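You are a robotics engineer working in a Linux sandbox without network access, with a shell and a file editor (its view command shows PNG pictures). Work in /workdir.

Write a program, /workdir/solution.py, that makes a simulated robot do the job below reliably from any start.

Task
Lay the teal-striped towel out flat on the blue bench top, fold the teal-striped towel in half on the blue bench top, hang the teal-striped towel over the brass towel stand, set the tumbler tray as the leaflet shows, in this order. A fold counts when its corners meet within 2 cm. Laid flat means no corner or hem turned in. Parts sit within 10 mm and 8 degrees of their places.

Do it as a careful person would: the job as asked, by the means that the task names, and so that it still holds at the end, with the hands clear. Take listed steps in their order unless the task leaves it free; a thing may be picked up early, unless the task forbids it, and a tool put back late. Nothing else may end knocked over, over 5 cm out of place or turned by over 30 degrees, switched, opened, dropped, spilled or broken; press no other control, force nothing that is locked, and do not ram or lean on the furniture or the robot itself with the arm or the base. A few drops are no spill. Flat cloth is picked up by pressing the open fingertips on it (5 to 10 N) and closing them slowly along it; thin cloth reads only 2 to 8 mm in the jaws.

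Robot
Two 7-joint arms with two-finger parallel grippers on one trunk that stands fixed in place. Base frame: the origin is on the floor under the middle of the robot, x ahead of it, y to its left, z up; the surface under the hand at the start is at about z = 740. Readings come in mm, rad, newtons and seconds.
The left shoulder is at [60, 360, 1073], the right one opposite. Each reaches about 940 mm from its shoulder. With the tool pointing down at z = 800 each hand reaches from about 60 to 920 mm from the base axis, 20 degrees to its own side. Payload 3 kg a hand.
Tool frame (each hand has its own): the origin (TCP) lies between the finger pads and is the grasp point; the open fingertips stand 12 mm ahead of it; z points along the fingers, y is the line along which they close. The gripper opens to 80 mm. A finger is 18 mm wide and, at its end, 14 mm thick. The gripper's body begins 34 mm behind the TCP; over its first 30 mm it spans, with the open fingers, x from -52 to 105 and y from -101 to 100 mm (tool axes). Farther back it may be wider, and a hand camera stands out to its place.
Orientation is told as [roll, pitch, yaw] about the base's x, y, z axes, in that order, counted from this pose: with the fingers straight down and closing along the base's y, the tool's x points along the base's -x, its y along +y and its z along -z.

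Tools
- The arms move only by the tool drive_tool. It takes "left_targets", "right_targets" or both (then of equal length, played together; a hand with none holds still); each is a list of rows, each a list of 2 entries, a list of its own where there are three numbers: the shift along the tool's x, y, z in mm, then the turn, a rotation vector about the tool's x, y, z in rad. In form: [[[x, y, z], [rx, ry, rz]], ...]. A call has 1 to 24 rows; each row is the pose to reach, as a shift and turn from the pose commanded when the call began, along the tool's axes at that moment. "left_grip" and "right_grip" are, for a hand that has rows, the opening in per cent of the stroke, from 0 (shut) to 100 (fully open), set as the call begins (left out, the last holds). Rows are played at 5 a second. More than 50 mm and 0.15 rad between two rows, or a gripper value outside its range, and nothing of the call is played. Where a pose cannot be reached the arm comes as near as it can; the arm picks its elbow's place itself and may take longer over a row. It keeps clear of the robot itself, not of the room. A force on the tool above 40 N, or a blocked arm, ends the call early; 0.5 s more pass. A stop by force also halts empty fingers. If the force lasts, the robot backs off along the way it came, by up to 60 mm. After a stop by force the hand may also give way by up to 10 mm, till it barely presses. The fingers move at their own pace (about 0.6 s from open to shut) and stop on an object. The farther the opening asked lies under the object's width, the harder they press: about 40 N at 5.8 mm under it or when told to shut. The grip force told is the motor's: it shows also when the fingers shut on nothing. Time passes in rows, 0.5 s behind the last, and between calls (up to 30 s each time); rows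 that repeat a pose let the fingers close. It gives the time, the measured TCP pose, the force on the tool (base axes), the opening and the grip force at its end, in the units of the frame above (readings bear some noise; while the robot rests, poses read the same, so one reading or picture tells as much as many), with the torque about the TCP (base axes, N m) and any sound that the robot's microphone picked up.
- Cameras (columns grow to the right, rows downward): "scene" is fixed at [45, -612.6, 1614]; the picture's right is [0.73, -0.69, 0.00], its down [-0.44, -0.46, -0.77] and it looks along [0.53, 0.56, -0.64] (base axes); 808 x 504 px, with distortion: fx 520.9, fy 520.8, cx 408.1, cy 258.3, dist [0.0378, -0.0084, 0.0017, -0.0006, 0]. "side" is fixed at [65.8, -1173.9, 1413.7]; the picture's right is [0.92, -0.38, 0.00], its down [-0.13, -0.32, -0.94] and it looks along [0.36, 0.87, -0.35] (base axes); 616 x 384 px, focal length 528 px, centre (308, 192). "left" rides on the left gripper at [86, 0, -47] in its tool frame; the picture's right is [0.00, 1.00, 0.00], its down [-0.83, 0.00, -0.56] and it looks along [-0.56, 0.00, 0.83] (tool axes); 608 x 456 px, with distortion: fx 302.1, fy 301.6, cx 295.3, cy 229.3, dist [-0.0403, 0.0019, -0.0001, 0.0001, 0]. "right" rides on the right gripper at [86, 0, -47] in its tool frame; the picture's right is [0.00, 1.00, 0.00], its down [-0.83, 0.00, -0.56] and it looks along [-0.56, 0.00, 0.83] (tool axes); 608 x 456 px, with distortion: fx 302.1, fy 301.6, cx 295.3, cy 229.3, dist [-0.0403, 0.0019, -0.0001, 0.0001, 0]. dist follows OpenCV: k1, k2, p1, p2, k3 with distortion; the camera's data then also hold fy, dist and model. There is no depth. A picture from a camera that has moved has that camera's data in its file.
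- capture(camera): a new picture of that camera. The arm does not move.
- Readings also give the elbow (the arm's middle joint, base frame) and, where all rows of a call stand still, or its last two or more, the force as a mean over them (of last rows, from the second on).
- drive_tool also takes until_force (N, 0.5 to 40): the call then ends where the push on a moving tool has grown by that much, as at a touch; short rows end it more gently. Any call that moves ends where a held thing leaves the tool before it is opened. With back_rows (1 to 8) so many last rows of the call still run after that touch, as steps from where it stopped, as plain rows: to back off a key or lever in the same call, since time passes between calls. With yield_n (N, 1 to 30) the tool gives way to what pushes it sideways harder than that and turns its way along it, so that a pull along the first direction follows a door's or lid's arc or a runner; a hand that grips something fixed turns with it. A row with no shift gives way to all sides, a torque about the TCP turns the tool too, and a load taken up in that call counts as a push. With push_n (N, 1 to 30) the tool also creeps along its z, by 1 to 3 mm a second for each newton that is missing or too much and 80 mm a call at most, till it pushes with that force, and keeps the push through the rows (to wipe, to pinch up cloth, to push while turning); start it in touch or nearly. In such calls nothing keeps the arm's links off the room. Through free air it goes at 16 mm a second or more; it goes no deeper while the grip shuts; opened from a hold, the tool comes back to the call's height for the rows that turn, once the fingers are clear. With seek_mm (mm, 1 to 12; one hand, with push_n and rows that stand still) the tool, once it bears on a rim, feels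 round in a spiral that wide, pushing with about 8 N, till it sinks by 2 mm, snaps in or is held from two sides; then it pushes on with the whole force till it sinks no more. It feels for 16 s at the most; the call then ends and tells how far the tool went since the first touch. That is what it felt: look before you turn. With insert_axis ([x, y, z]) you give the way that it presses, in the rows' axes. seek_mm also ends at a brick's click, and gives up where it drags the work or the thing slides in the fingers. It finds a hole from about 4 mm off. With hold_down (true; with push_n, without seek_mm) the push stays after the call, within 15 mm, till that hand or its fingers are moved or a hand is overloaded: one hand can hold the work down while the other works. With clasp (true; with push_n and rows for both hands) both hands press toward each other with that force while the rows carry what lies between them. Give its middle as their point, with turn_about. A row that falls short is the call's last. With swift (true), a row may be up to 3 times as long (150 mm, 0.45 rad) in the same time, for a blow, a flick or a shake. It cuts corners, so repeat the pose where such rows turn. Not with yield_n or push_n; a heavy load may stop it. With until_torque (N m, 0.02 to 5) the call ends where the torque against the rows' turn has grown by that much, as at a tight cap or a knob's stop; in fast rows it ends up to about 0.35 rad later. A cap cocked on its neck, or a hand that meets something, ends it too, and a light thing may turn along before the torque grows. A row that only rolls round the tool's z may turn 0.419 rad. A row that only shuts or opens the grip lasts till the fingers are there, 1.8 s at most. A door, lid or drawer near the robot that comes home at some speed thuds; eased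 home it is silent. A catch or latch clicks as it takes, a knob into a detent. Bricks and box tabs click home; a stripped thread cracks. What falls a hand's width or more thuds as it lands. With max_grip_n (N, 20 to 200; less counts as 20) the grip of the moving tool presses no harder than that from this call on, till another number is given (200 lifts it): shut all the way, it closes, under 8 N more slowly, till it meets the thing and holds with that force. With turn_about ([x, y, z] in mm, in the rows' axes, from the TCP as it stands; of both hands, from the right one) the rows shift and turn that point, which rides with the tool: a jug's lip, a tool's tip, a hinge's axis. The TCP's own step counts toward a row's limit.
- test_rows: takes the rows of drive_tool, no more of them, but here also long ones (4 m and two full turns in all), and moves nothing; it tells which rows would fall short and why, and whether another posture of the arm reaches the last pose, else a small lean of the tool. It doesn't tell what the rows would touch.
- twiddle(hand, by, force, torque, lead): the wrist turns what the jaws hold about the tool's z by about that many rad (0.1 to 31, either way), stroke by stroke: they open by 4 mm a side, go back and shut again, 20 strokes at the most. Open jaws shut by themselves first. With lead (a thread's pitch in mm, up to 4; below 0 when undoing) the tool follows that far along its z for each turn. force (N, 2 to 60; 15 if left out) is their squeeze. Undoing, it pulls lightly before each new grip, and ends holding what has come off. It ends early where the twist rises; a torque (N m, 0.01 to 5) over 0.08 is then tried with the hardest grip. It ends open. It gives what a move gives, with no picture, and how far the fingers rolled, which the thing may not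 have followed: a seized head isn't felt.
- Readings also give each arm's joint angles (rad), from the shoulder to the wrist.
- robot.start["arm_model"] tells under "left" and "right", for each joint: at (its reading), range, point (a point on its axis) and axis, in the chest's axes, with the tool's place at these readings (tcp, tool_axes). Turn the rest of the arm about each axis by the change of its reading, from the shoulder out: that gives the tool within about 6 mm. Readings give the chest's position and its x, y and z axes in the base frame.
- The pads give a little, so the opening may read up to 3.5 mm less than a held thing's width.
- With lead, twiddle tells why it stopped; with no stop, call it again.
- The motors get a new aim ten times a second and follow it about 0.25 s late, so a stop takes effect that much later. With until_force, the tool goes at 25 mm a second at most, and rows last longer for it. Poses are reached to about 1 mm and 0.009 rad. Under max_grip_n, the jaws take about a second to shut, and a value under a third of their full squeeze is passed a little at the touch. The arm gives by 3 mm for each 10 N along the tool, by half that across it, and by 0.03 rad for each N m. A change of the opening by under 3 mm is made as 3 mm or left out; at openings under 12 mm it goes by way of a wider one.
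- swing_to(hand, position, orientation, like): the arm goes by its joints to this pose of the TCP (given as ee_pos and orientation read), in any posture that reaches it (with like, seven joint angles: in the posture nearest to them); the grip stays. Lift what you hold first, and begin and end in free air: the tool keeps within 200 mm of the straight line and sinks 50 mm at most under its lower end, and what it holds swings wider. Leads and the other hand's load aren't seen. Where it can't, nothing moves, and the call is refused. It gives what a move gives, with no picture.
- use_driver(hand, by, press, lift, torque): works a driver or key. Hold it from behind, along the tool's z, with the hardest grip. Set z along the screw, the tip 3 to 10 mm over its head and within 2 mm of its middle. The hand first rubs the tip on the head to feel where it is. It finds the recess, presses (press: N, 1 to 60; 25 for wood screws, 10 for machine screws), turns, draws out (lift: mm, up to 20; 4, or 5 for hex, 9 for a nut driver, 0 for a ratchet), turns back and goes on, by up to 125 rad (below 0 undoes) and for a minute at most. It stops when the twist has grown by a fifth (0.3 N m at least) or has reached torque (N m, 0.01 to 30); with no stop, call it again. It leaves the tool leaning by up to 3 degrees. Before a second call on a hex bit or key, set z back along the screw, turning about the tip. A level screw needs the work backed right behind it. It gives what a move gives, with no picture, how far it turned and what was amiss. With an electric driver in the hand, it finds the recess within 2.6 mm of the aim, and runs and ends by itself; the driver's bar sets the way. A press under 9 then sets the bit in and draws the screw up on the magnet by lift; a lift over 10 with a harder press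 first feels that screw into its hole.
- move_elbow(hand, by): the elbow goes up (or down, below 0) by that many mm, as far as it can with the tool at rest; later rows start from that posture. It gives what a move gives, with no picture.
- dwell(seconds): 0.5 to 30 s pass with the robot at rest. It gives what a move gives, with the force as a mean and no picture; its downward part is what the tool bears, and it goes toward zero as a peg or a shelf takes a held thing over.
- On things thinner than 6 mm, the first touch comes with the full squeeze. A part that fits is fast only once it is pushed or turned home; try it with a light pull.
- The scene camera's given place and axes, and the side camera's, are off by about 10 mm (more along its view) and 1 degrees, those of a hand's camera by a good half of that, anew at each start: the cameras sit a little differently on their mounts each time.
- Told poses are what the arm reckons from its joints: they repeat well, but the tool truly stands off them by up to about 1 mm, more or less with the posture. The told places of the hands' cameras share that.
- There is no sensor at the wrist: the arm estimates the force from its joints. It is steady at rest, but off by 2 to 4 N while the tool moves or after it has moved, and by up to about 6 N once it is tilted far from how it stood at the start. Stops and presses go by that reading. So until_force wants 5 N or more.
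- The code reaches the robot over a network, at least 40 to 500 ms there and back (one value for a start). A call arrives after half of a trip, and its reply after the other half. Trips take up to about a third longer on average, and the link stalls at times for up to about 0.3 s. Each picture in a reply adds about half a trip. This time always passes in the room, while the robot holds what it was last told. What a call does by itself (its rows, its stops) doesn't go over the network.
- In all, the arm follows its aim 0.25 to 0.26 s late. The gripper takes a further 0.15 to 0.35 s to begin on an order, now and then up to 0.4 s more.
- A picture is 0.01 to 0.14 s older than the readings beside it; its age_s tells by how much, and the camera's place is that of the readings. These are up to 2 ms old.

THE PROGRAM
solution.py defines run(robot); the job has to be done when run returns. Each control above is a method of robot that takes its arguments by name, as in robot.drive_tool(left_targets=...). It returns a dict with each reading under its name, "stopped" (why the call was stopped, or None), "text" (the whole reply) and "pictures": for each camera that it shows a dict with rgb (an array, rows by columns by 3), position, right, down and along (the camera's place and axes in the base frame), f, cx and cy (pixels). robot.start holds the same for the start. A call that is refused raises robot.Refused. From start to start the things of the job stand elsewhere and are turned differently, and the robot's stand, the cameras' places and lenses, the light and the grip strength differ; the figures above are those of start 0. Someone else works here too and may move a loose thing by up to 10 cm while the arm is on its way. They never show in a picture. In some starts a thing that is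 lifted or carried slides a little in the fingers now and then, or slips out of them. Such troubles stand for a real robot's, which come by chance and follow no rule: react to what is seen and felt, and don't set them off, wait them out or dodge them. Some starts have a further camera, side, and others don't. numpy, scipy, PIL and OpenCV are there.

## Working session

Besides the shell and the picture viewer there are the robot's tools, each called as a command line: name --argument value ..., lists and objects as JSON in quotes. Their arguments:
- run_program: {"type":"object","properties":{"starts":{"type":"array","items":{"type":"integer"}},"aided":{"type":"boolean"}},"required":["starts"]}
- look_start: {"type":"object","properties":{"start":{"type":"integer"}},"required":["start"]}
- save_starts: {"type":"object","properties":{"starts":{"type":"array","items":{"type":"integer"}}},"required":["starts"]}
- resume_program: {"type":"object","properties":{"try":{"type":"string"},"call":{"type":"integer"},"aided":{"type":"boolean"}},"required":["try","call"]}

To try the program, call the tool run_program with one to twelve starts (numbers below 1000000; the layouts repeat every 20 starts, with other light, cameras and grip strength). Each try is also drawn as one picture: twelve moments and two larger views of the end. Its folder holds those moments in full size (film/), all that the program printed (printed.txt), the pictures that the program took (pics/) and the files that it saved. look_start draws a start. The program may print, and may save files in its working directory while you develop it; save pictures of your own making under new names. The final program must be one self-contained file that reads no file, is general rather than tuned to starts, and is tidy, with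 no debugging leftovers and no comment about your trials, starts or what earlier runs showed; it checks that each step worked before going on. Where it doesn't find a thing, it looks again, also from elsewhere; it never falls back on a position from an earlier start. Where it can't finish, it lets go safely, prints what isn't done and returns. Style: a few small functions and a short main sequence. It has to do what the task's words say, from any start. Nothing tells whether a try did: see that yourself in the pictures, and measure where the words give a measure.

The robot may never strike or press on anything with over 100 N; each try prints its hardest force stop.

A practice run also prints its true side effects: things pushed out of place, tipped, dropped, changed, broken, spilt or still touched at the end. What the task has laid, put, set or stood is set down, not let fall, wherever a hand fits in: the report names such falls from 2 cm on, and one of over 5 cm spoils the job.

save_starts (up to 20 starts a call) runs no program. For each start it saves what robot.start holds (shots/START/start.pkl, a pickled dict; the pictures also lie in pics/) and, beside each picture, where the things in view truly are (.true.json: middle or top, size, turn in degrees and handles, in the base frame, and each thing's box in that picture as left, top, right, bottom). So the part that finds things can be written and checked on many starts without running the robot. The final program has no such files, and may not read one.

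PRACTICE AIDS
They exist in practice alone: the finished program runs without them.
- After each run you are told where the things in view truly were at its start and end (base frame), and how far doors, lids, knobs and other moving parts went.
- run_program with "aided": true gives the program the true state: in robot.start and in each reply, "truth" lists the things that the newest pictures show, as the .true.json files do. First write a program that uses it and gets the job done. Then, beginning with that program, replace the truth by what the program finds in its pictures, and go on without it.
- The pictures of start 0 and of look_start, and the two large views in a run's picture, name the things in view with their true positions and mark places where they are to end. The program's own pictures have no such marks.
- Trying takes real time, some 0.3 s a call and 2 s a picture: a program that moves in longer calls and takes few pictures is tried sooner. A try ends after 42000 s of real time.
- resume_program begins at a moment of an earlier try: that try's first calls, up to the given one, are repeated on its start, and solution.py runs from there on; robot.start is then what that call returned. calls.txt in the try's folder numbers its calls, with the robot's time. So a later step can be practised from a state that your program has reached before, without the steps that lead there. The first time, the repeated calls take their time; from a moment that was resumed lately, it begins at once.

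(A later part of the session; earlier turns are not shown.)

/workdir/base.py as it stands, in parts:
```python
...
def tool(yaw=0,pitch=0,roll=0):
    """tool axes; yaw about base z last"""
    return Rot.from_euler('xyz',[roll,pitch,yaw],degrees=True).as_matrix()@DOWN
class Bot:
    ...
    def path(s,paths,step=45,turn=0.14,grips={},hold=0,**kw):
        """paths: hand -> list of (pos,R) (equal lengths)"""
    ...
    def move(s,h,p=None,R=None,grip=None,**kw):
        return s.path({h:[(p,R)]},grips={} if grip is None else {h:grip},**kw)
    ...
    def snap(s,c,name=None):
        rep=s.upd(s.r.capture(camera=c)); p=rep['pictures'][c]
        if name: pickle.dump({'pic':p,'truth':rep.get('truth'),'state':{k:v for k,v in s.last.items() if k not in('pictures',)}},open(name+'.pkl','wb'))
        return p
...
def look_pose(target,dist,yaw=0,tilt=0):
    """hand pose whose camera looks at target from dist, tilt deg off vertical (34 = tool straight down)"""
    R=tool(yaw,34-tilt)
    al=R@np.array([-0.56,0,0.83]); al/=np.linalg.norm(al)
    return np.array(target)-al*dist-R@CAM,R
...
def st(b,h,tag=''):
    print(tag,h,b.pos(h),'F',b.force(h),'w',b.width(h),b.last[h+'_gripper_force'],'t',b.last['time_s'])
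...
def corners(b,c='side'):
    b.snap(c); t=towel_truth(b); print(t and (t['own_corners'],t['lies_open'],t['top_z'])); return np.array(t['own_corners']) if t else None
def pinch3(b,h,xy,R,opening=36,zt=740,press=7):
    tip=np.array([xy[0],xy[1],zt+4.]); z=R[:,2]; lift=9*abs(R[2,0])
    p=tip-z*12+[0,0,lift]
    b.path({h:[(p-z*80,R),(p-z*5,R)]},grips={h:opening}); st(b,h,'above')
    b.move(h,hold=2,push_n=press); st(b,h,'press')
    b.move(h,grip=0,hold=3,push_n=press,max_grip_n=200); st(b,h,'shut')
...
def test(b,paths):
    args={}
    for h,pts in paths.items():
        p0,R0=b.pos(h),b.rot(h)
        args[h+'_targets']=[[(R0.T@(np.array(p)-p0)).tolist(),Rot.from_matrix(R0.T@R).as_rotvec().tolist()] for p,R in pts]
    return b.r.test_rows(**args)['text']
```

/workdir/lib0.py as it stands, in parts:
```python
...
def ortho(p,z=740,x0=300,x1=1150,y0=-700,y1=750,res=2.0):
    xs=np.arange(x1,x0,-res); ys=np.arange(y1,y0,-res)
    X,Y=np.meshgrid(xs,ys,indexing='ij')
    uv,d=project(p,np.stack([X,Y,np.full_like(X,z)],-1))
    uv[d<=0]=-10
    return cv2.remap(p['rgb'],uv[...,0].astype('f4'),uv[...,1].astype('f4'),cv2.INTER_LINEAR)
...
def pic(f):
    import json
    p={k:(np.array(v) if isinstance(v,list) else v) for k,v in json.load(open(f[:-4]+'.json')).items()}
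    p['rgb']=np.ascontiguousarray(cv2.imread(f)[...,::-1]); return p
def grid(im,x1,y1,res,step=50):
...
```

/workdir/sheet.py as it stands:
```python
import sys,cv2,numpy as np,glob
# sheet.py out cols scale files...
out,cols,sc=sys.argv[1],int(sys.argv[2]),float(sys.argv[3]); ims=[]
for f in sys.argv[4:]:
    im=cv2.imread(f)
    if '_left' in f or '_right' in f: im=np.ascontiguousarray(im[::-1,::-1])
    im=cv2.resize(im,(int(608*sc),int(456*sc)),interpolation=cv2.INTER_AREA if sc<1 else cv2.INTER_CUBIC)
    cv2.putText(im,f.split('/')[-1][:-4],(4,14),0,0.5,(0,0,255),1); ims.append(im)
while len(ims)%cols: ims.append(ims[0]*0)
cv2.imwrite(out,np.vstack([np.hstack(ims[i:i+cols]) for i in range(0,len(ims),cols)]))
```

View /workdir/tmp/o.png

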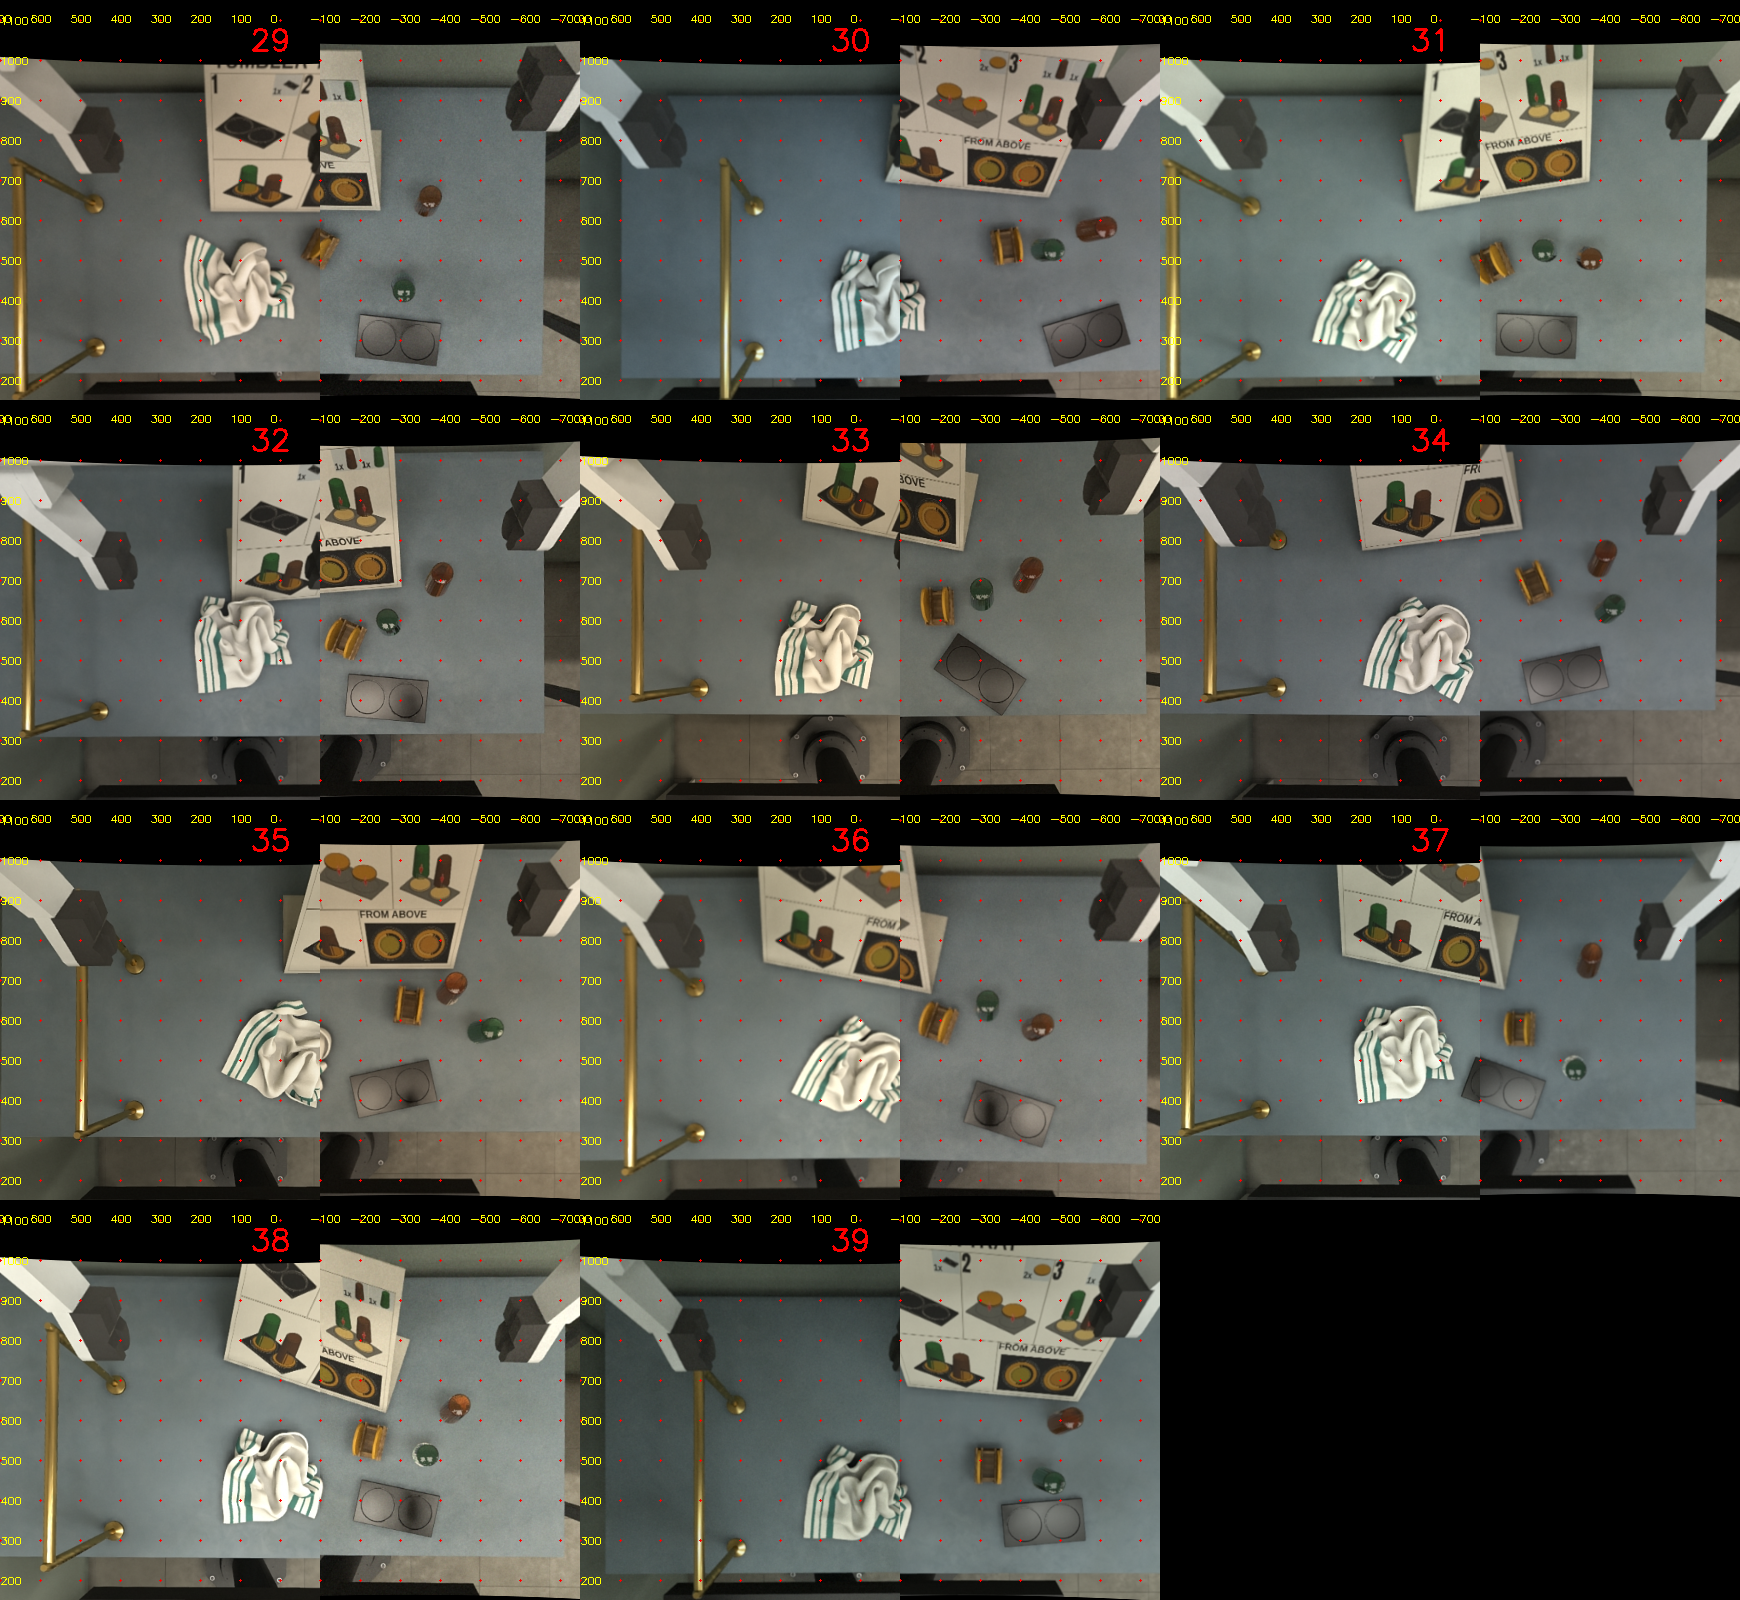

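```bash
cd /workdir && ls runs/011_start3 runs/012_start3; tail -50 runs/011_start3/calls.txt | cut -c1-150 | head -60; cat runs/011_start3/printed.txt | cut -c1-220 | tail -30; cat runs/012_start3/printed.txt | cut -c1-220 | head -20
```

```text
runs/011_start3:
calls.txt
film
film.png
pics
printed.txt
solution.py

runs/012_start3:
calls.txt
film
film.png
pics
printed.txt
solution.py
36 54.7 s capture
37 55.3 s capture
38 57.0 s drive_tool
39 60.5 s drive_tool
40 60.8 s capture
41 63.3 s drive_tool
42 64.9 s drive_tool
43 66.3 s drive_tool
44 69.5 s drive_tool
45 71.1 s drive_tool
46 72.5 s drive_tool
47 78.1 s drive_tool
48 79.7 s drive_tool
49 80.0 s capture
50 80.5 s test_rows
51 80.8 s test_rows
52 81.0 s test_rows
53 81.4 s test_rows
54 81.7 s test_rows
55 82.1 s test_rows
56 84.8 s drive_tool
57 86.7 s drive_tool
58 91.5 s drive_tool
59 91.8 s capture
60 94.3 s drive_tool
61 95.7 s drive_tool
62 98.5 s drive_tool
63 98.8 s capture
64 105.1 s drive_tool
65 106.3 s drive_tool
66 106.7 s capture
67 107.1 s capture
68 107.5 s capture
69 112.5 s drive_tool
70 112.8 s capture
71 115.9 s drive_tool
72 116.2 s capture
73 116.7 s capture
74 117.2 s capture
75 119.9 s drive_tool
76 120.2 s capture
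77 120.7 s capture
78 121.1 s capture
79 122.9 s drive_tool
80 123.2 s capture
81 123.7 s capture
82 125.4 s drive_tool
83 125.7 s capture
84 129.9 s drive_tool
85 130.2 s capture
press left [619.9 250.7 756.9] F [0.1 2.2 2.4] w 36.5 0.1 t 66.3
shut left [620.1 250.4 755.9] F [0.  0.7 5.5] w 3.8 15.8 t 69.5
([[471.0, -120.0, 743.0], [755.0, -122.0, 748.0], [753.0, 353.0, 743.0], [479.0, 347.0, 745.0]], 0.97, 759.0)
0 0 left hand would fall short: row 1, 2 (row 1: the arm is stretched; short by 11.0 mm and 0.017 rad; no clear posture reaches the last pose from here; it does with the tool turned by [-0.367, -0.367, 0.0] rad about the
0 10 left hand would fall short: row 1 (row 1: the arm would meet the other arm; short by 22.0 mm and 0.035 rad; no clear posture reaches the last pose from here; it does with the tool turned by [-0.367, -0.367, -0.07] r
right hand would fall short: row 1 (row 1: the arm would meet the other arm; short by 11.0 mm and 0.0 rad; another posture of the arm reaches the last pose)
-10 10 every row is in reach
-20 10 every row is in reach
-20 20 every row is in reach
0 20 left hand would fall short: row 1, 2 (row 1: the arm would meet the other arm; short by 50.0 mm and 0.017 rad; no clear posture reaches the last pose from here; it does with the tool turned by [0.0, -0.262, 0.0] rad
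right hand would fall short: row 1, 2 (row 1: the arm would meet the other arm; short by 5.0 mm and 0.0 rad; another posture of the arm reaches the last pose)
above right [487.2 -99.3 762.3] F [ 0.2 -2.8  0.1] w 33.8 0.0 t 84.8
press right [489.2 -98.6 758.2] F [-0.1 -3.4  6.2] w 35.3 0.0 t 86.7
shut right [489.6 -98.2 758.1] F [ 0.5 -0.4  6.4] w 3.4 22.3 t 91.5
above left [ 727.5 -100.7  763.3] F [1.5 0.8 0.5] w 35.7 0.0 t 94.3
press left [ 730.4 -100.5  757.3] F [-0.2  0.1  3.9] w 35.7 0.2 t 95.7
shut left [ 732.3 -100.6  757.1] F [0.4 2.1 7.6] w 9.5 24.4 t 98.5
sep 242.71186621176963
 left [ 512.1  218.8 1212.2] F [2.3 0.9 0.2] w 3.0 24.1 t 106.3
 right [ 510.6  -18.5 1211.3] F [-0.4 -0.8  0.5] w 3.0 21.4 t 106.3
([[513.0, -37.0, 1199.0], [532.0, 211.0, 1168.0], [526.0, 228.0, 747.0], [519.0, -65.0, 759.0]], 0.08, 1210.0)
([[756.0, -43.0, 968.0], [775.0, 216.0, 936.0], [520.0, 226.0, 744.0], [495.0, -68.0, 743.0]], 0.6, 976.0)
 left [753.4 227.  979.3] F [-0.4 -1.2  1.9] w 3.0 23.6 t 112.5
 right [754.  -25.  979.6] F [-2.1 -0.3  0.9] w 3.0 21.0 t 112.5
([[602.0, -46.0, 848.0], [621.0, 214.0, 819.0], [520.0, 226.0, 744.0], [495.0, -68.0, 743.0]], 0.51, 859.0)
([[532.0, -65.0, 757.0], [560.0, 201.0, 761.0], [516.0, 227.0, 744.0], [495.0, -68.0, 743.0]], 0.47, 769.0)
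 left [528.9 204.4 768.8] F [ 1.2 -1.3  4.5] w 3.4 23.9 t 119.9
 right [530.5 -46.9 769.4] F [-0.3  1.2  0.7] w 3.4 21.6 t 119.9
([[494.0, -64.0, 765.0], [510.0, 228.0, 759.0], [519.0, 228.0, 743.0], [491.0, -67.0, 743.0]], 0.47, 765.0)
([[494.0, -64.0, 765.0], [510.0, 228.0, 759.0], [519.0, 228.0, 743.0], [491.0, -67.0, 743.0]], 0.47, 765.0)
above left [683.8  80.9 764.9] F [0.3 1.4 1.4] w 39.9 0.0 t 134.5
press left [683.9  80.7 761.5] F [0.2 0.6 3.8] w 39.9 0.0 t 135.9
shut left [683.9  80.6 761. ] F [-0.5  0.6  6.2] w 4.9 24.1 t 138.2
 left [ 650.9  100.6 1027.4] F [-0.7  1.6  1.6] w 4.6 23.5 t 141.8
([[684.0, 20.0, 806.0], [669.0, 160.0, 810.0], [660.0, 174.0, 743.0], [664.0, 14.0, 743.0]], 0.16, 1031.0)
([[776.0, 491.0, 859.0], [656.0, 491.0, 871.0], [665.0, 522.0, 780.0], [765.0, 465.0, 766.0]], 0.13, 1088.0)
([[778.0, 477.0, 870.0], [640.0, 446.0, 878.0], [636.0, 479.0, 789.0], [781.0, 458.0, 770.0]], 0.18, 1033.0)
([[757.0, 457.0, 947.0], [622.0, 427.0, 928.0], [619.0, 442.0, 846.0], [773.0, 471.0, 835.0]], 0.17, 988.0)
 left [717.7 329.3 880.2] F [-0.8  1.1  4.4] w 4.6 23.7 t 154.0
([[754.0, 456.0, 951.0], [623.0, 430.0, 927.0], [621.0, 449.0, 846.0], [770.0, 472.0, 837.0]], 0.16, 987.0)
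 right [ 823.1 -240.2  819. ] F [-1.2 -0.1 -0.8] w 24.3 0.0 t 163.2
 right [ 822.2 -240.   817.3] F [-0.9  0.8 -1.3] w 5.3 24.1 t 165.2
 right [ 551.  -278.7  810. ] F [-2.2  0.9 -4.3] w 5.3 24.3 t 169.2
stopped stopped in row 4 (right hand): the force on the tool changed by as much as was asked; the commanded pose now lies on the row's line, as far along as the tool got
 right [ 551.4 -278.7  800. ] F [-2.  -0.5 -3. ] w 5.3 24.0 t 171.4
aim [ 551.04139709 -279.23667219  800.85746652]
[{'name': 'round mat', 'centre': [838.0, -199.0, 784.0], 'size': [76.0, 76.0, 6.0], 'yaw': -18.0, 'tilt': 90, 'foot_top_z': [744.0, 824.0]}, {'name': 'round mat', 'centre': [554.0, -269.0, 761.0], 'size': [76.0, 76.0, 6.
 right [ 551.1 -279.7  801.5] F [-1.7  0.  -3.4] w 76.4 0.1 t 175.8
[{'name': 'round mat', 'centre': [838.0, -199.0, 784.0], 'size': [76.0, 76.0, 6.0], 'yaw': -18.0, 'tilt': 90, 'foot_top_z': [744.0, 824.0]}, {'name': 'round mat', 'centre': [553.0, -271.0, 751.0], 'size': [76.0, 76.0, 6.
 right [ 838.4 -197.   819.9] F [ 0.2 -0.9 -0.3] w 23.6 0.1 t 185.0
```

```bash
cd /workdir && sed -n '/^def run/,$p' runs/011_start3/solution.py; sed -n '/^def run/,$p' runs/008_start3/solution.py; sed -n '/^def run/,$p' runs/012_start3/solution.py | head -30
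```

```text
def run(robot):
    b=Bot(robot)
    b.path({'left':[([620,250,900],tool(0))]})
    pinch3(b,'left',[620,250],tool(0))
    b.path({'left':[([620,255,764],None),([620,315,764],None)]},step=20)
    b.path({'left':[([620,315,764],None),([620,325,764],None),([620,335,764],None)]},grips={'left':36})
    b.path({'left':[([620,250,900],None),([620,120,1000],tool(-90)),([640,50,950],tool(-180,25))],'right':[(None,None),([510,-200,1000],tool(0)),([510,-176,900],tool(0))]})
    c=corners(b)
    ok=[]
    for tr,tl in [(0,0),(0,10),(-10,10),(-20,10),(-20,20),(0,20)]:
        Rr,Rl=tool(0,tr),tool(-180,tl); pr,pl=tipose(c[0]+[22,22,0],Rr),tipose(c[1]+[-22,22,0],Rl)
        t=test(b,{'left':[(pl-Rl[:,2]*80,Rl),(pl,Rl)],'right':[(pr-Rr[:,2]*80,Rr),(pr,Rr)]}); print(tr,tl,t)
        if 'short' not in t: ok.append((tr,tl))
    tr,tl=(-20,20) if (-20,20) in ok or not ok else ok[-1]
    pinch3(b,'right',c[0]+[22,22,0],tool(0,tr)); b.snap('right')
    pinch3(b,'left',c[1]+[-22,22,0],tool(-180,tl)); b.snap('left')
    if min(b.width('left'),b.width('right'))<1.5: return
    pl,pr=b.pos('left'),b.pos('right'); sep=np.linalg.norm((pl-pr)[:2]); print('sep',sep)
    pts=[]
    for a,z,cx,cy,t in [(0,860,590,-70,20),(20,1020,560,0,10),(55,1170,530,60,0),(90,1215,510,100,0)]:
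        d=np.array([np.cos(np.radians(a)),np.sin(np.radians(a)),0])*240/2; m=np.array([cx,cy,z])
        pts.append(((m+d,tool(-180+a,t)),(m-d,tool(a,-t))))
    go(b,pts,step=30,hold=3); st(b,'left'); st(b,'right'); corners(b); b.snap('left'); b.snap('right')
    go(b,[both(b,490,1210,100,252),both(b,520,1185,100,252),both(b,755,980,100,252)],step=20); c=corners(b); st(b,'left'); st(b,'right')
    go(b,[both(b,700,935,100,252),both(b,600,860,100,252)],step=20); c=corners(b); b.snap('left'); b.snap('right')
    x0=(c[2,0]+c[3,0])/2; y0=(c[2,1]+c[3,1])/2
    go(b,[both(b,x0+45,795,y0,252),both(b,x0+22,768,y0,252)],step=15); c=corners(b); b.snap('left'); b.snap('right'); st(b,'left'); st(b,'right')
    go(b,[both(b,x0+22,768,y0,252),both(b,x0+22,768,y0,252),both(b,x0+16,768,y0,252),both(b,x0+16,768,y0,252)],grips={'left':30,'right':30}); b.snap('left'); b.snap('right')
    go(b,[both(b,x0+16,860,y0,252)],step=30); corners(b)
    b.path({'left':[look_pose([620,100,740],400,0,5)],'right':[([500,-350,1100],tool(0))]},grips={'left':80})
    corners(b,'left')
def run(robot):
    b=Bot(robot)
    yc=40
    go(b,[both(b,800,1100,yc),both(b,800,1010,yc)],step=30,hold=2); st(b,'left'); st(b,'right')
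    go(b,[both(b,760,985,yc),both(b,650,880,yc)],step=20); b.snap('side')
    go(b,[both(b,540,785,yc),both(b,515,775,yc)],step=20); b.snap('left'); b.snap('right')
    go(b,[both(b,522,757,yc)],step=10); st(b,'left'); st(b,'right'); b.snap('left'); b.snap('right')
    go(b,[both(b,522,757,yc)],grips={'left':40,'right':34},hold=3); b.snap('left'); b.snap('right')
    go(b,[both(b,522,850,yc)],step=30)
    b.path({'left':[look_pose([640,100,740],450,0,5)],'right':[([500,-350,1100],tool(0))]},grips={'left':80})
    b.snap('left','a'); print(towel_truth(b))
def run(robot):
    b=Bot(robot)
    p=b.snap('left')
    pinch3(b,'left',[682,81],tool(-90),opening=40,zt=744); b.snap('left')
    b.path({'left':[([682,81,790],None),([650,100,1030],None)]},step=30,hold=2); st(b,'left'); corners(b); b.snap('left')
    ys=410; xr=717
    b.path({'left':[([690,250,1230],tool(-45)),([xr,ys+70,1230],tool(0)),([xr,ys+45,1085],tool(0))]},hold=2); corners(b)
    b.path({'left':[([xr,ys-10,1075],tool(0,0,10)),([xr,ys-80,1030],tool(0,0,25))]},step=15); corners(b)
    b.path({'left':[([xr,ys-108,950],tool(0,0,40)),([xr,ys-80,880],tool(0,0,48))]},step=15); corners(b); st(b,'left'); b.snap('left')
    b.move('left',grip=30,hold=3); b.path({'left':[([xr,ys-140,910],None),([xr-50,ys-200,1100],tool(0))]}); corners(b); b.snap('scene')
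    # tray
    h='right'; u=np.array([np.cos(np.radians(85)),np.sin(np.radians(85)),0]); C=np.array([548,-314,746.])
    for m,ring in [([824,-241],C+47*u),([838,-199],C-47*u)]:
        R=tool(-18); b.path({h:[([m[0]-30,m[1],920],R),([m[0],m[1],860],R),([m[0],m[1],818],R)]},grips={h:24}); st(b,h)
        b.move(h,grip=0,hold=3,max_grip_n=30); st(b,h); b.snap(h)
        R=tool(-5,0,43); z=R[:,2]; tcp=ring+u*37+[0,0,2.2]-z*72
        b.path({h:[([m[0],m[1],880],None),([m[0]-40,m[1],930],None),(tcp+[0,0,130],R),(tcp+[0,0,8],R)]}); st(b,h); b.snap(h)
        b.move(h,tcp+[0,0,-4],until_force=5,step=4); st(b,h); print('aim',tcp); b.snap(h)
        b.move(h,b.pos(h)+[0,0,1.5],grip=40,hold=2); b.move(h,grip=76,hold=2); b.snap(h); print(things(b,'mat')); st(b,h)
        b.path({h:[(b.pos(h)-u*22,None),(b.pos(h)-u*50+[0,0,60],None)]},step=8); b.snap(h); print(things(b,'mat'))
        b.path({h:[(b.pos(h)+[0,0,80],None),([600,-300,950],tool(0))]})
    for g,ring in [([678,-288],C+47*u),([719,-385],C-47*u)]:
        R=tool(85); b.path({h:[([g[0],g[1],900],R),([g[0],g[1],803],R)]},grips={h:80}); st(b,h)
        b.move(h,grip=0,hold=3,max_grip_n=25); st(b,h); b.snap(h)
        b.path({h:[([g[0],g[1],920],R),([ring[0],ring[1],920],R),([ring[0],ring[1],822],R)]}); st(b,h)
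        b.move(h,[ring[0],ring[1],808],until_force=6,step=4); st(b,h)
        b.move(h,grip=80,hold=3); b.move(h,b.pos(h)+[0,0,100])
    b.move(h,*look_pose(C,300,0,20)); b.snap(h)
```

View /workdir/runs/012_start3/film.png

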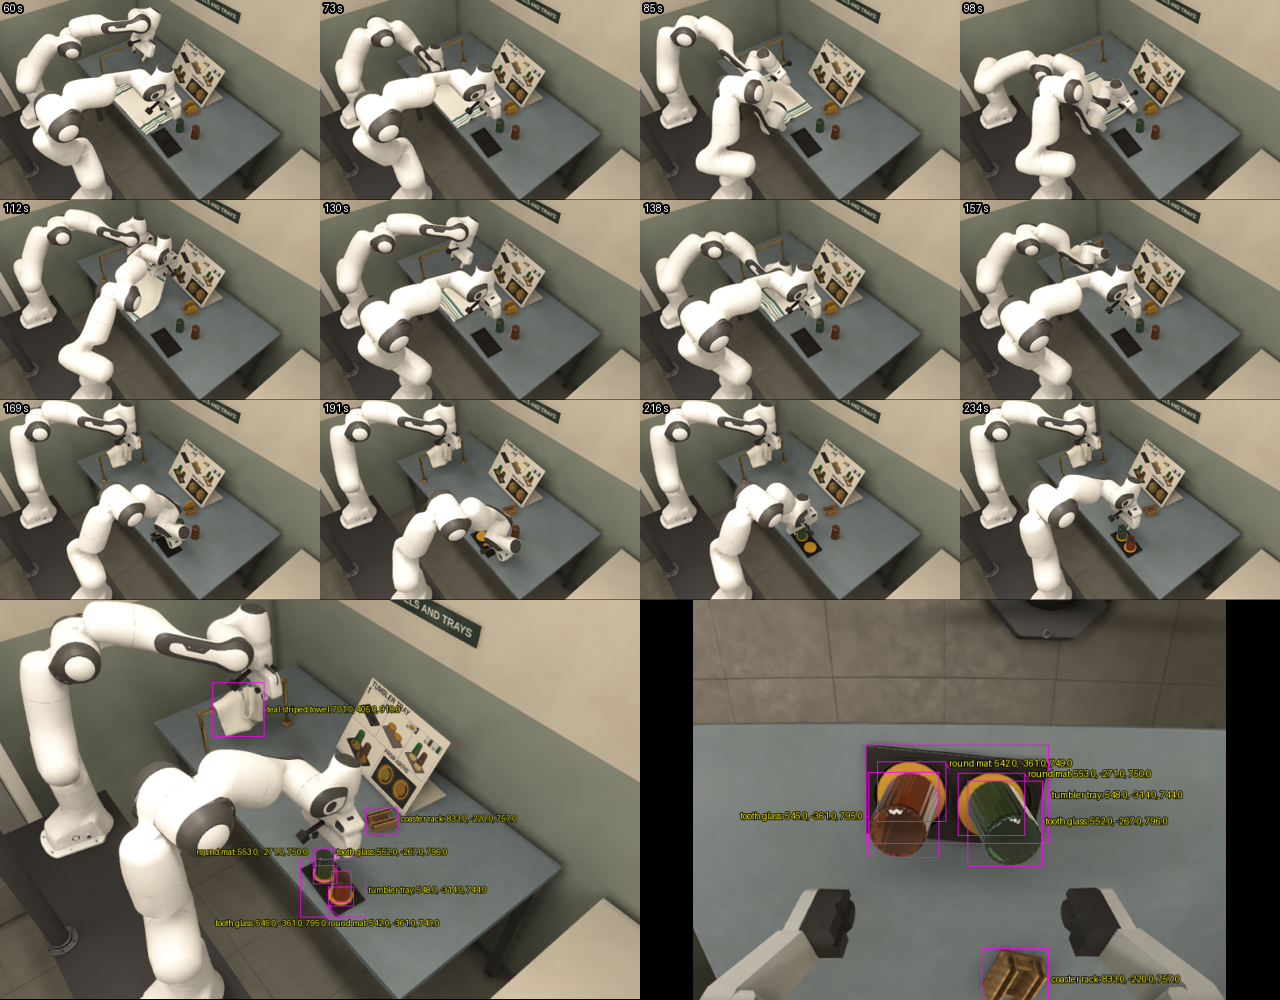

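```bash
cd /workdir && ls runs/011_start3/pics | tail -4; ls runs/012_start3/pics | head -4; python -c "
from lib0 import *
import glob
f=sorted(glob.glob('runs/011_start3/pics/*left.png'))[-1]
p=pic(f); im=grid(ortho(p,746,420,800,-150,330,0.6),800,330,0.6,50); cv2.imwrite('tmp/a.png',im[...,::-1])"
```

```text
105_side.json
105_side.png
108_left.json
108_left.png
109_left.json
109_left.png
110_left.json
110_left.png
```

View /workdir/tmp/a.png

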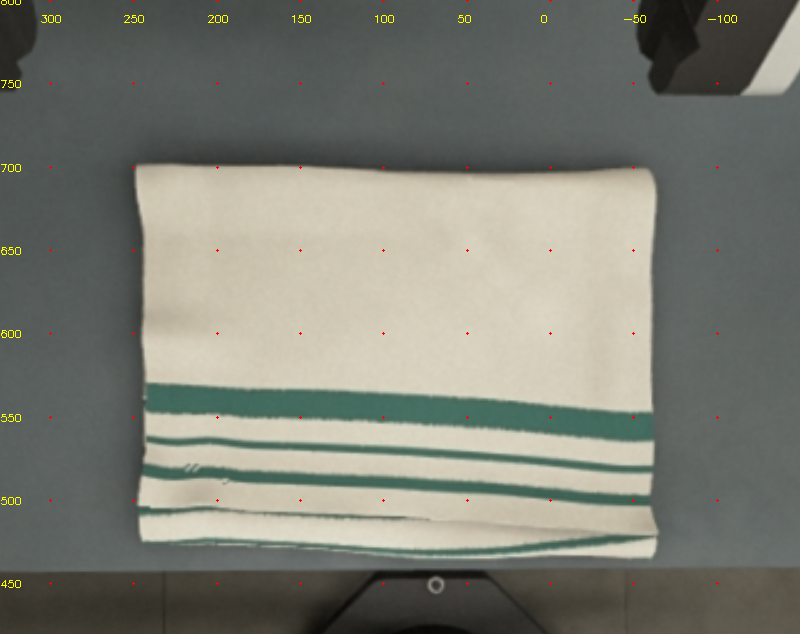

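```bash
cd /workdir && cat > t1.py <<'E'
def look_from(c,target):
    """right-hand pose with camera at c looking at target, image upright-ish"""
    c=np.array(c,float); a=np.array(target,float)-c; d=np.linalg.norm(a); a/=d
    yaw=np.degrees(np.arctan2(a[1],a[0])); tilt=np.degrees(np.arccos(-a[2]))
    return look_pose(target,d,yaw,tilt)
def run(robot):
    b=Bot(robot)
    b.move('right',*look_from([520,-330,1000],[650,80,900]))
    pinch3(b,'left',[698,83],tool(-90),opening=44,zt=741); b.snap('left'); b.snap('right')
    b.path({'left':[([695,83,790],None),([660,83,880],None)]},step=20,hold=1); b.snap('right'); corners(b)
    b.path({'left':[([620,83,980],None),([610,83,1080],None)]},step=20,hold=2); st(b,'left'); corners(b); b.snap('left'); b.snap('right')
    b.path({'left':[([610,83,1080],tool(-90)@Rot.from_euler('x',35,degrees=True).as_matrix())]},step=20,hold=2); st(b,'left'); corners(b); b.snap('left'); b.snap('right')
    b.path({'left':[([610,83,1080],tool(-90)@Rot.from_euler('x',-35,degrees=True).as_matrix())]},step=20,hold=2); st(b,'left'); corners(b); b.snap('left'); b.snap('right')
E
cat base.py t1.py > solution.py
```

```text
(no output)
```

resume_program --try "runs/011_start3" --call 85 --aided true

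```text
start 3: the program ran to its end; ended at 158 s after 21 calls; force stops 0; side effects: service towel is still touched; picture: runs/015_start3/film.png
truly, at the start (base frame, mm): teal-striped towel middle [614.0, 87.0, 760.0], its own corners [[484.0, 23.0, 743.0], [598.0, 62.0, 743.0], [721.0, 75.0, 762.0], [536.0, 245.0, 744.0]], 33% lying open; blue bench top top [815.0, 20.0, 740.0], turned -90.0 degrees; tumbler tray middle [548.0, -314.0, 744.0], turned 85.0 degrees; round mat middle [838.0, -199.0, 784.0], turned -18.0 degrees; tooth glass middle [678.0, -288.0, 783.0], turned -87.0 degrees; round mat middle [824.0, -241.0, 784.0], turned -18.0 degrees; tooth glass middle [719.0, -385.0, 783.0], turned -122.0 degrees
truly, at the end (base frame, mm): teal-striped towel middle [620.0, 80.0, 936.0], its own corners [[616.0, 4.0, 843.0], [627.0, 138.0, 844.0], [658.0, 150.0, 783.0], [596.0, 18.0, 781.0]], 13% lying open; blue bench top top [815.0, 20.0, 740.0], turned -90.0 degrees; tumbler tray middle [548.0, -314.0, 744.0], turned 85.0 degrees; round mat middle [838.0, -199.0, 784.0], turned -18.0 degrees; tooth glass middle [678.0, -288.0, 783.0], turned -87.0 degrees; round mat middle [824.0, -241.0, 784.0], turned -18.0 degrees; tooth glass middle [719.0, -385.0, 783.0], turned -122.0 degrees; coaster rack middle [833.0, -220.0, 757.0], turned -108.0 degrees
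above left [699.7  82.9 762.1] F [0.1 0.4 2.6] w 44.1 0.2 t 136.9
press left [698.9  83.4 759.1] F [0.7 1.8 4.9] w 44.1 0.1 t 138.3
shut left [699.4  83.  758.5] F [0.5 1.6 6.7] w 4.6 23.9 t 140.3
([[533.0, -64.0, 759.0], [540.0, 224.0, 756.0], [544.0, 223.0, 743.0], [520.0, -65.0, 743.0]], 0.37, 878.0)
 left [ 609.5   84.3 1079.3] F [0.2 2.1 0.7] w 4.6 23.7 t 148.1
([[610.0, 19.0, 837.0], [606.0, 146.0, 842.0], [634.0, 159.0, 780.0], [597.0, 27.0, 778.0]], 0.13, 1080.0)
 left [ 610.7   82.8 1080.2] F [0.2 1.  3.5] w 4.6 24.1 t 151.7
([[573.0, 16.0, 843.0], [620.0, 127.0, 847.0], [657.0, 106.0, 780.0], [586.0, 27.0, 778.0]], 0.12, 1081.0)
 left [ 609.8   82.1 1080. ] F [1.5 1.5 0.8] w 4.2 23.5 t 156.1
([[625.0, 3.0, 843.0], [631.0, 136.0, 844.0], [665.0, 149.0, 784.0], [608.0, 18.0, 780.0]], 0.13, 1081.0)
```

```bash
cd /workdir && ls runs/015_start3/pics/*.png | tr '\n' ' '; python sheet.py tmp/a.png 3 0.9 $(ls runs/015_start3/pics/*_right.png | tail -5) $(ls runs/015_start3/pics/*_left.png | tail -4 | head -2)  $(ls runs/015_start3/pics/*_side.png | tail -3 | head -2)
```

```text
runs/015_start3/pics/110_left.png runs/015_start3/pics/116_left.png runs/015_start3/pics/117_right.png runs/015_start3/pics/119_right.png runs/015_start3/pics/120_side.png runs/015_start3/pics/123_side.png runs/015_start3/pics/124_left.png runs/015_start3/pics/125_right.png runs/015_start3/pics/127_side.png runs/015_start3/pics/129_left.png runs/015_start3/pics/130_right.png runs/015_start3/pics/132_side.png runs/015_start3/pics/133_left.png runs/015_start3/pics/134_right.png 
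```

View /workdir/tmp/a.png

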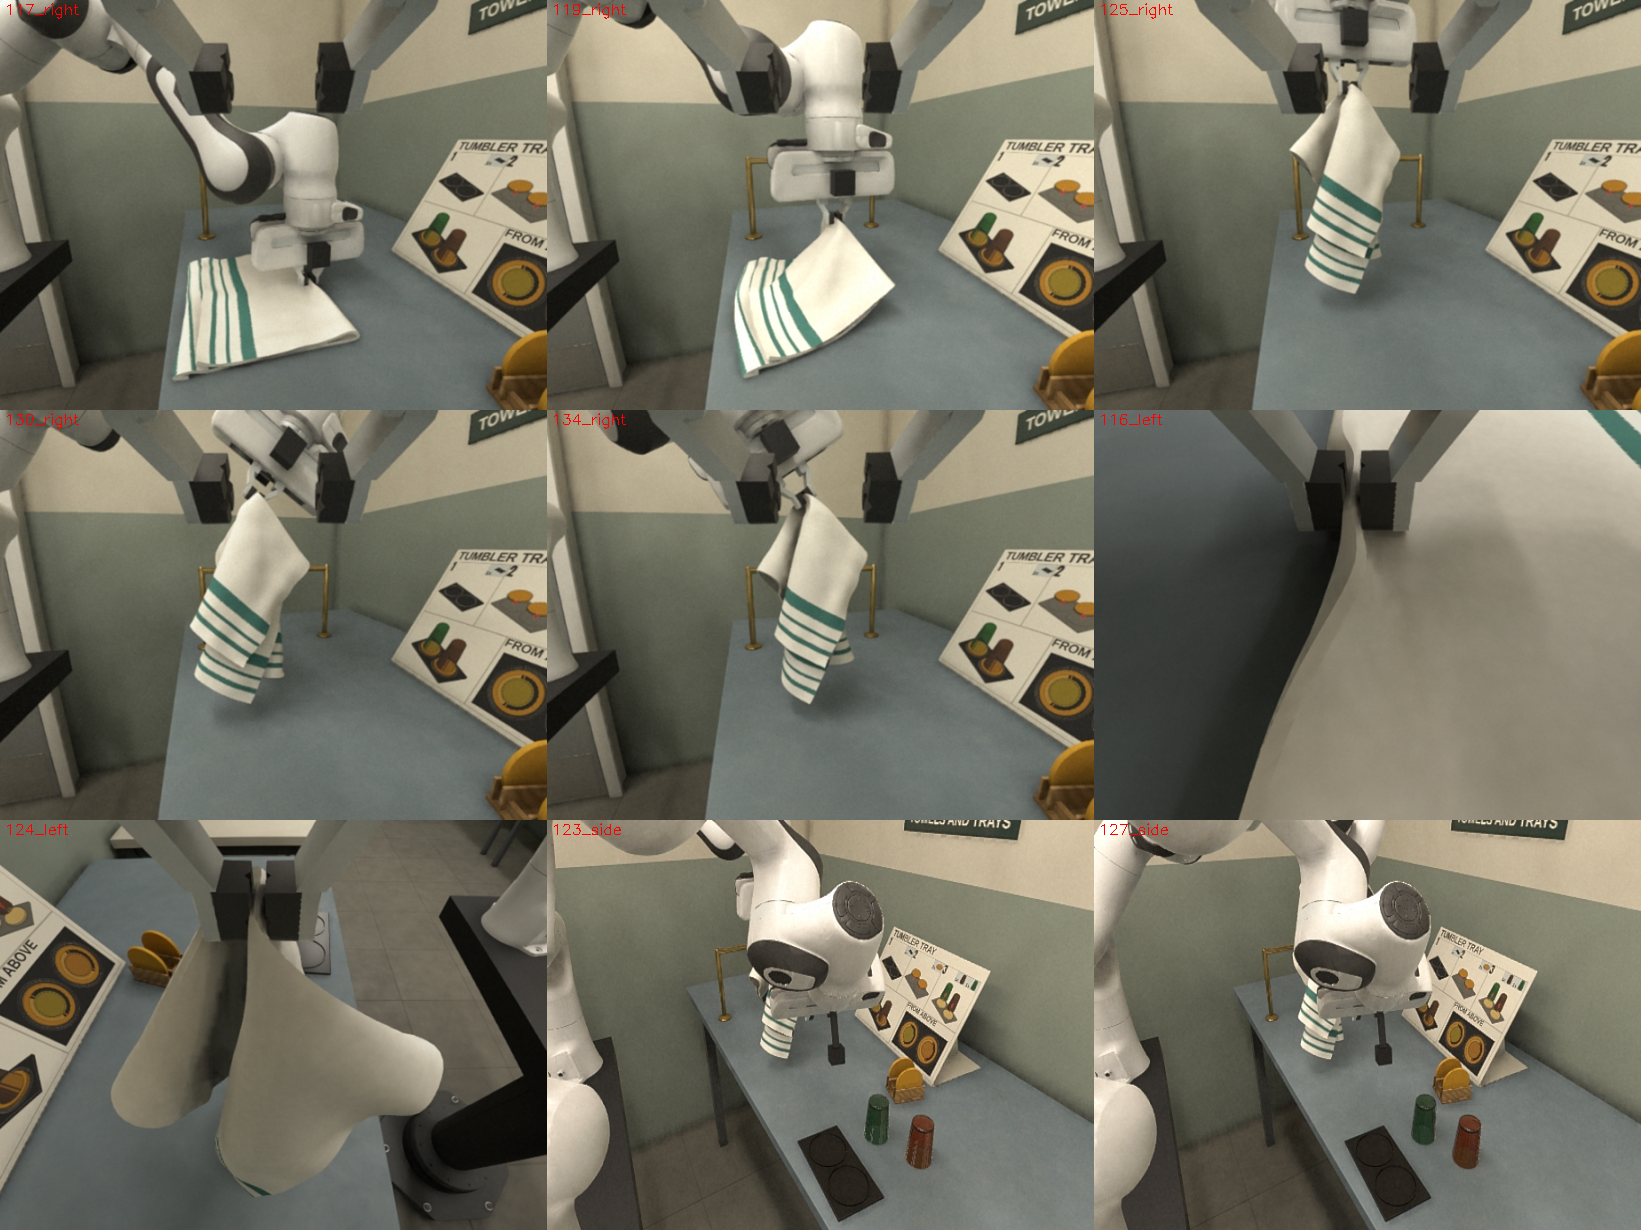

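```bash
cd /workdir
cat > t1.py <<'E'
def RX(a): return Rot.from_euler('x',a,degrees=True).as_matrix()
def RZ(a): return Rot.from_euler('z',a,degrees=True).as_matrix()
def run(robot):
    b=Bot(robot)
    print(robot.start['arm_model'])
    b.path({'left':[([520,250,1000],tool(-90))],'right':[([520,-50,1000],tool(90))]})
    for front,ys in [(210,260),(210,360),(210,470),(260,410),(310,360),(315,460),(365,415),(455,410),(455,460)]:
        for phi,phl in [(45,0),(60,0),(75,0),(90,0),(75,20),(75,-20)]:
            xc=front+265; yc=ys-300; xm=front+220; L=[];R=[]
            def add(c,a,f):
                d=RZ(-a)@np.array([0,130.,0]); c=np.array(c,float)
                Rr=RZ(-a+90)@RX(phi*f)@tool(0); Rl=RZ(-a+90)@RX(phl*f)@tool(-180)
                R.append((c-d-Rr[:,2]*[25,25,0],Rr)); L.append((c+d-Rl[:,2]*[25,25,0],Rl))
            add([xc,yc,860],0,0); add([xc,yc,760],0,0); add([xc-120,yc,1030],0,0); add([front+190,yc+30,1130],45,.4); add([xm,ys-140,1205],90,1)
            add([xm,ys+22,1205],90,1); add([xm,ys+22,1085],90,1); add([xm,ys-85,1040],90,1); add([xm,ys-120,960],90,1); add([xm,ys-90,890],90,1)
            t=test(b,{'left':L,'right':R}); print(front,ys,phi,phl,t[:330].replace('\n',' | ').replace('would fall short','').replace('the arm ',''))
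E
cat base.py t1.py > solution.py
```

```text
(no output)
```

run_program --starts '[3]' --aided true

```text
start 3: the program ran to its end; ended at 21 s after 55 calls; force stops 0; side effects: none; picture: runs/016_start3/film.png
truly, at the start (base frame, mm): teal-striped towel middle [614.0, 87.0, 760.0], its own corners [[484.0, 23.0, 743.0], [598.0, 62.0, 743.0], [721.0, 75.0, 762.0], [536.0, 245.0, 744.0]], 33% lying open; blue bench top top [815.0, 20.0, 740.0], turned -90.0 degrees; tumbler tray middle [548.0, -314.0, 744.0], turned 85.0 degrees; round mat middle [838.0, -199.0, 784.0], turned -18.0 degrees; tooth glass middle [678.0, -288.0, 783.0], turned -87.0 degrees; round mat middle [824.0, -241.0, 784.0], turned -18.0 degrees; tooth glass middle [719.0, -385.0, 783.0], turned -122.0 degrees
truly, at the end (base frame, mm): teal-striped towel middle [614.0, 87.0, 760.0], its own corners [[484.0, 23.0, 743.0], [598.0, 62.0, 743.0], [721.0, 75.0, 762.0], [536.0, 245.0, 744.0]], 33% lying open; blue bench top top [815.0, 20.0, 740.0], turned -90.0 degrees; tumbler tray middle [548.0, -314.0, 744.0], turned 85.0 degrees; round mat middle [838.0, -199.0, 784.0], turned -18.0 degrees; tooth glass middle [678.0, -288.0, 783.0], turned -87.0 degrees; round mat middle [824.0, -241.0, 784.0], turned -18.0 degrees; tooth glass middle [719.0, -385.0, 783.0], turned -122.0 degrees; coaster rack middle [833.0, -220.0, 757.0], turned -108.0 degrees
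rt by 152.0 mm and 0.0 rad; another posture of reaches the last pose)
455 410 90 0 left hand : row 5, 6, 7 (row 5: is stretched; short by 30.0 mm and 0.209 rad; another posture of reaches the last pose) | right hand : row 6 (row 6: would meet the other arm; short by 101.0 mm and 0.0 rad; another posture of reaches the last pose)
455 410 75 20 left hand : row 5, 6 (row 5: is stretched; short by 60.0 mm and 0.454 rad; another posture of reaches the last pose) | right hand : row 5 (row 5: would meet the other arm; short by 108.0 mm and 0.541 rad; another posture of reaches the last pose)
455 410 75 -20 left hand : row 5, 6, 7 (row 5: is stretched; short by 12.0 mm and 0.087 rad; another posture of reaches the last pose) | right hand : row 6 (row 6: would meet the other arm; short by 52.0 mm and 0.0 rad; another posture of reaches the last pose)
455 460 45 0 left hand : row 5, 6, 7 (row 5: would meet the other arm; short by 25.0 mm and 0.175 rad; another posture of reaches the last pose) | right hand : row 5, 6, 7, 8 (row 5: would meet the other arm; short by 72.0 mm and 0.297 rad; no clear posture reaches the last pose from here
455 460 60 0 left hand : row 5, 6, 7 (row 5: would meet the other arm; short by 25.0 mm and 0.175 rad; another posture of reaches the last pose) | right hand : row 5, 6, 7 (row 5: would meet the other arm; short by 59.0 mm and 0.262 rad; another posture of reaches the last pose)
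455 460 75 0 left hand : row 5, 6, 7 (row 5: is stretched; short by 24.0 mm and 0.175 rad; another posture of reaches the last pose) | right hand : row 5, 6, 7 (row 5: would meet the other arm; short by 16.0 mm and 0.087 rad; another posture of reaches the last pose)
455 460 90 0 left hand : row 5, 6, 7 (row 5: is stretched; short by 25.0 mm and 0.175 rad; another posture of reaches the last pose) | right hand : row 6, 7 (row 6: would meet the other arm; short by 116.0 mm and 0.0 rad; another posture of reaches the last pose)
455 460 75 20 left hand : row 5, 6 (row 5: would meet the other arm; short by 49.0 mm and 0.367 rad; another posture of reaches the last pose) | right hand : row 5, 6, 7 (row 5: would meet the other arm; short by 102.0 mm and 0.524 rad; another posture of reaches the last pose)
455 460 75 -20 left hand : row 5, 6, 7 (row 5: is stretched; short by 13.0 mm and 0.087 rad; another posture of reaches the last pose) | right hand : row 6, 7 (row 6: would meet the other arm; short by 80.0 mm and 0.0 rad; another posture of reaches the last pose)
```

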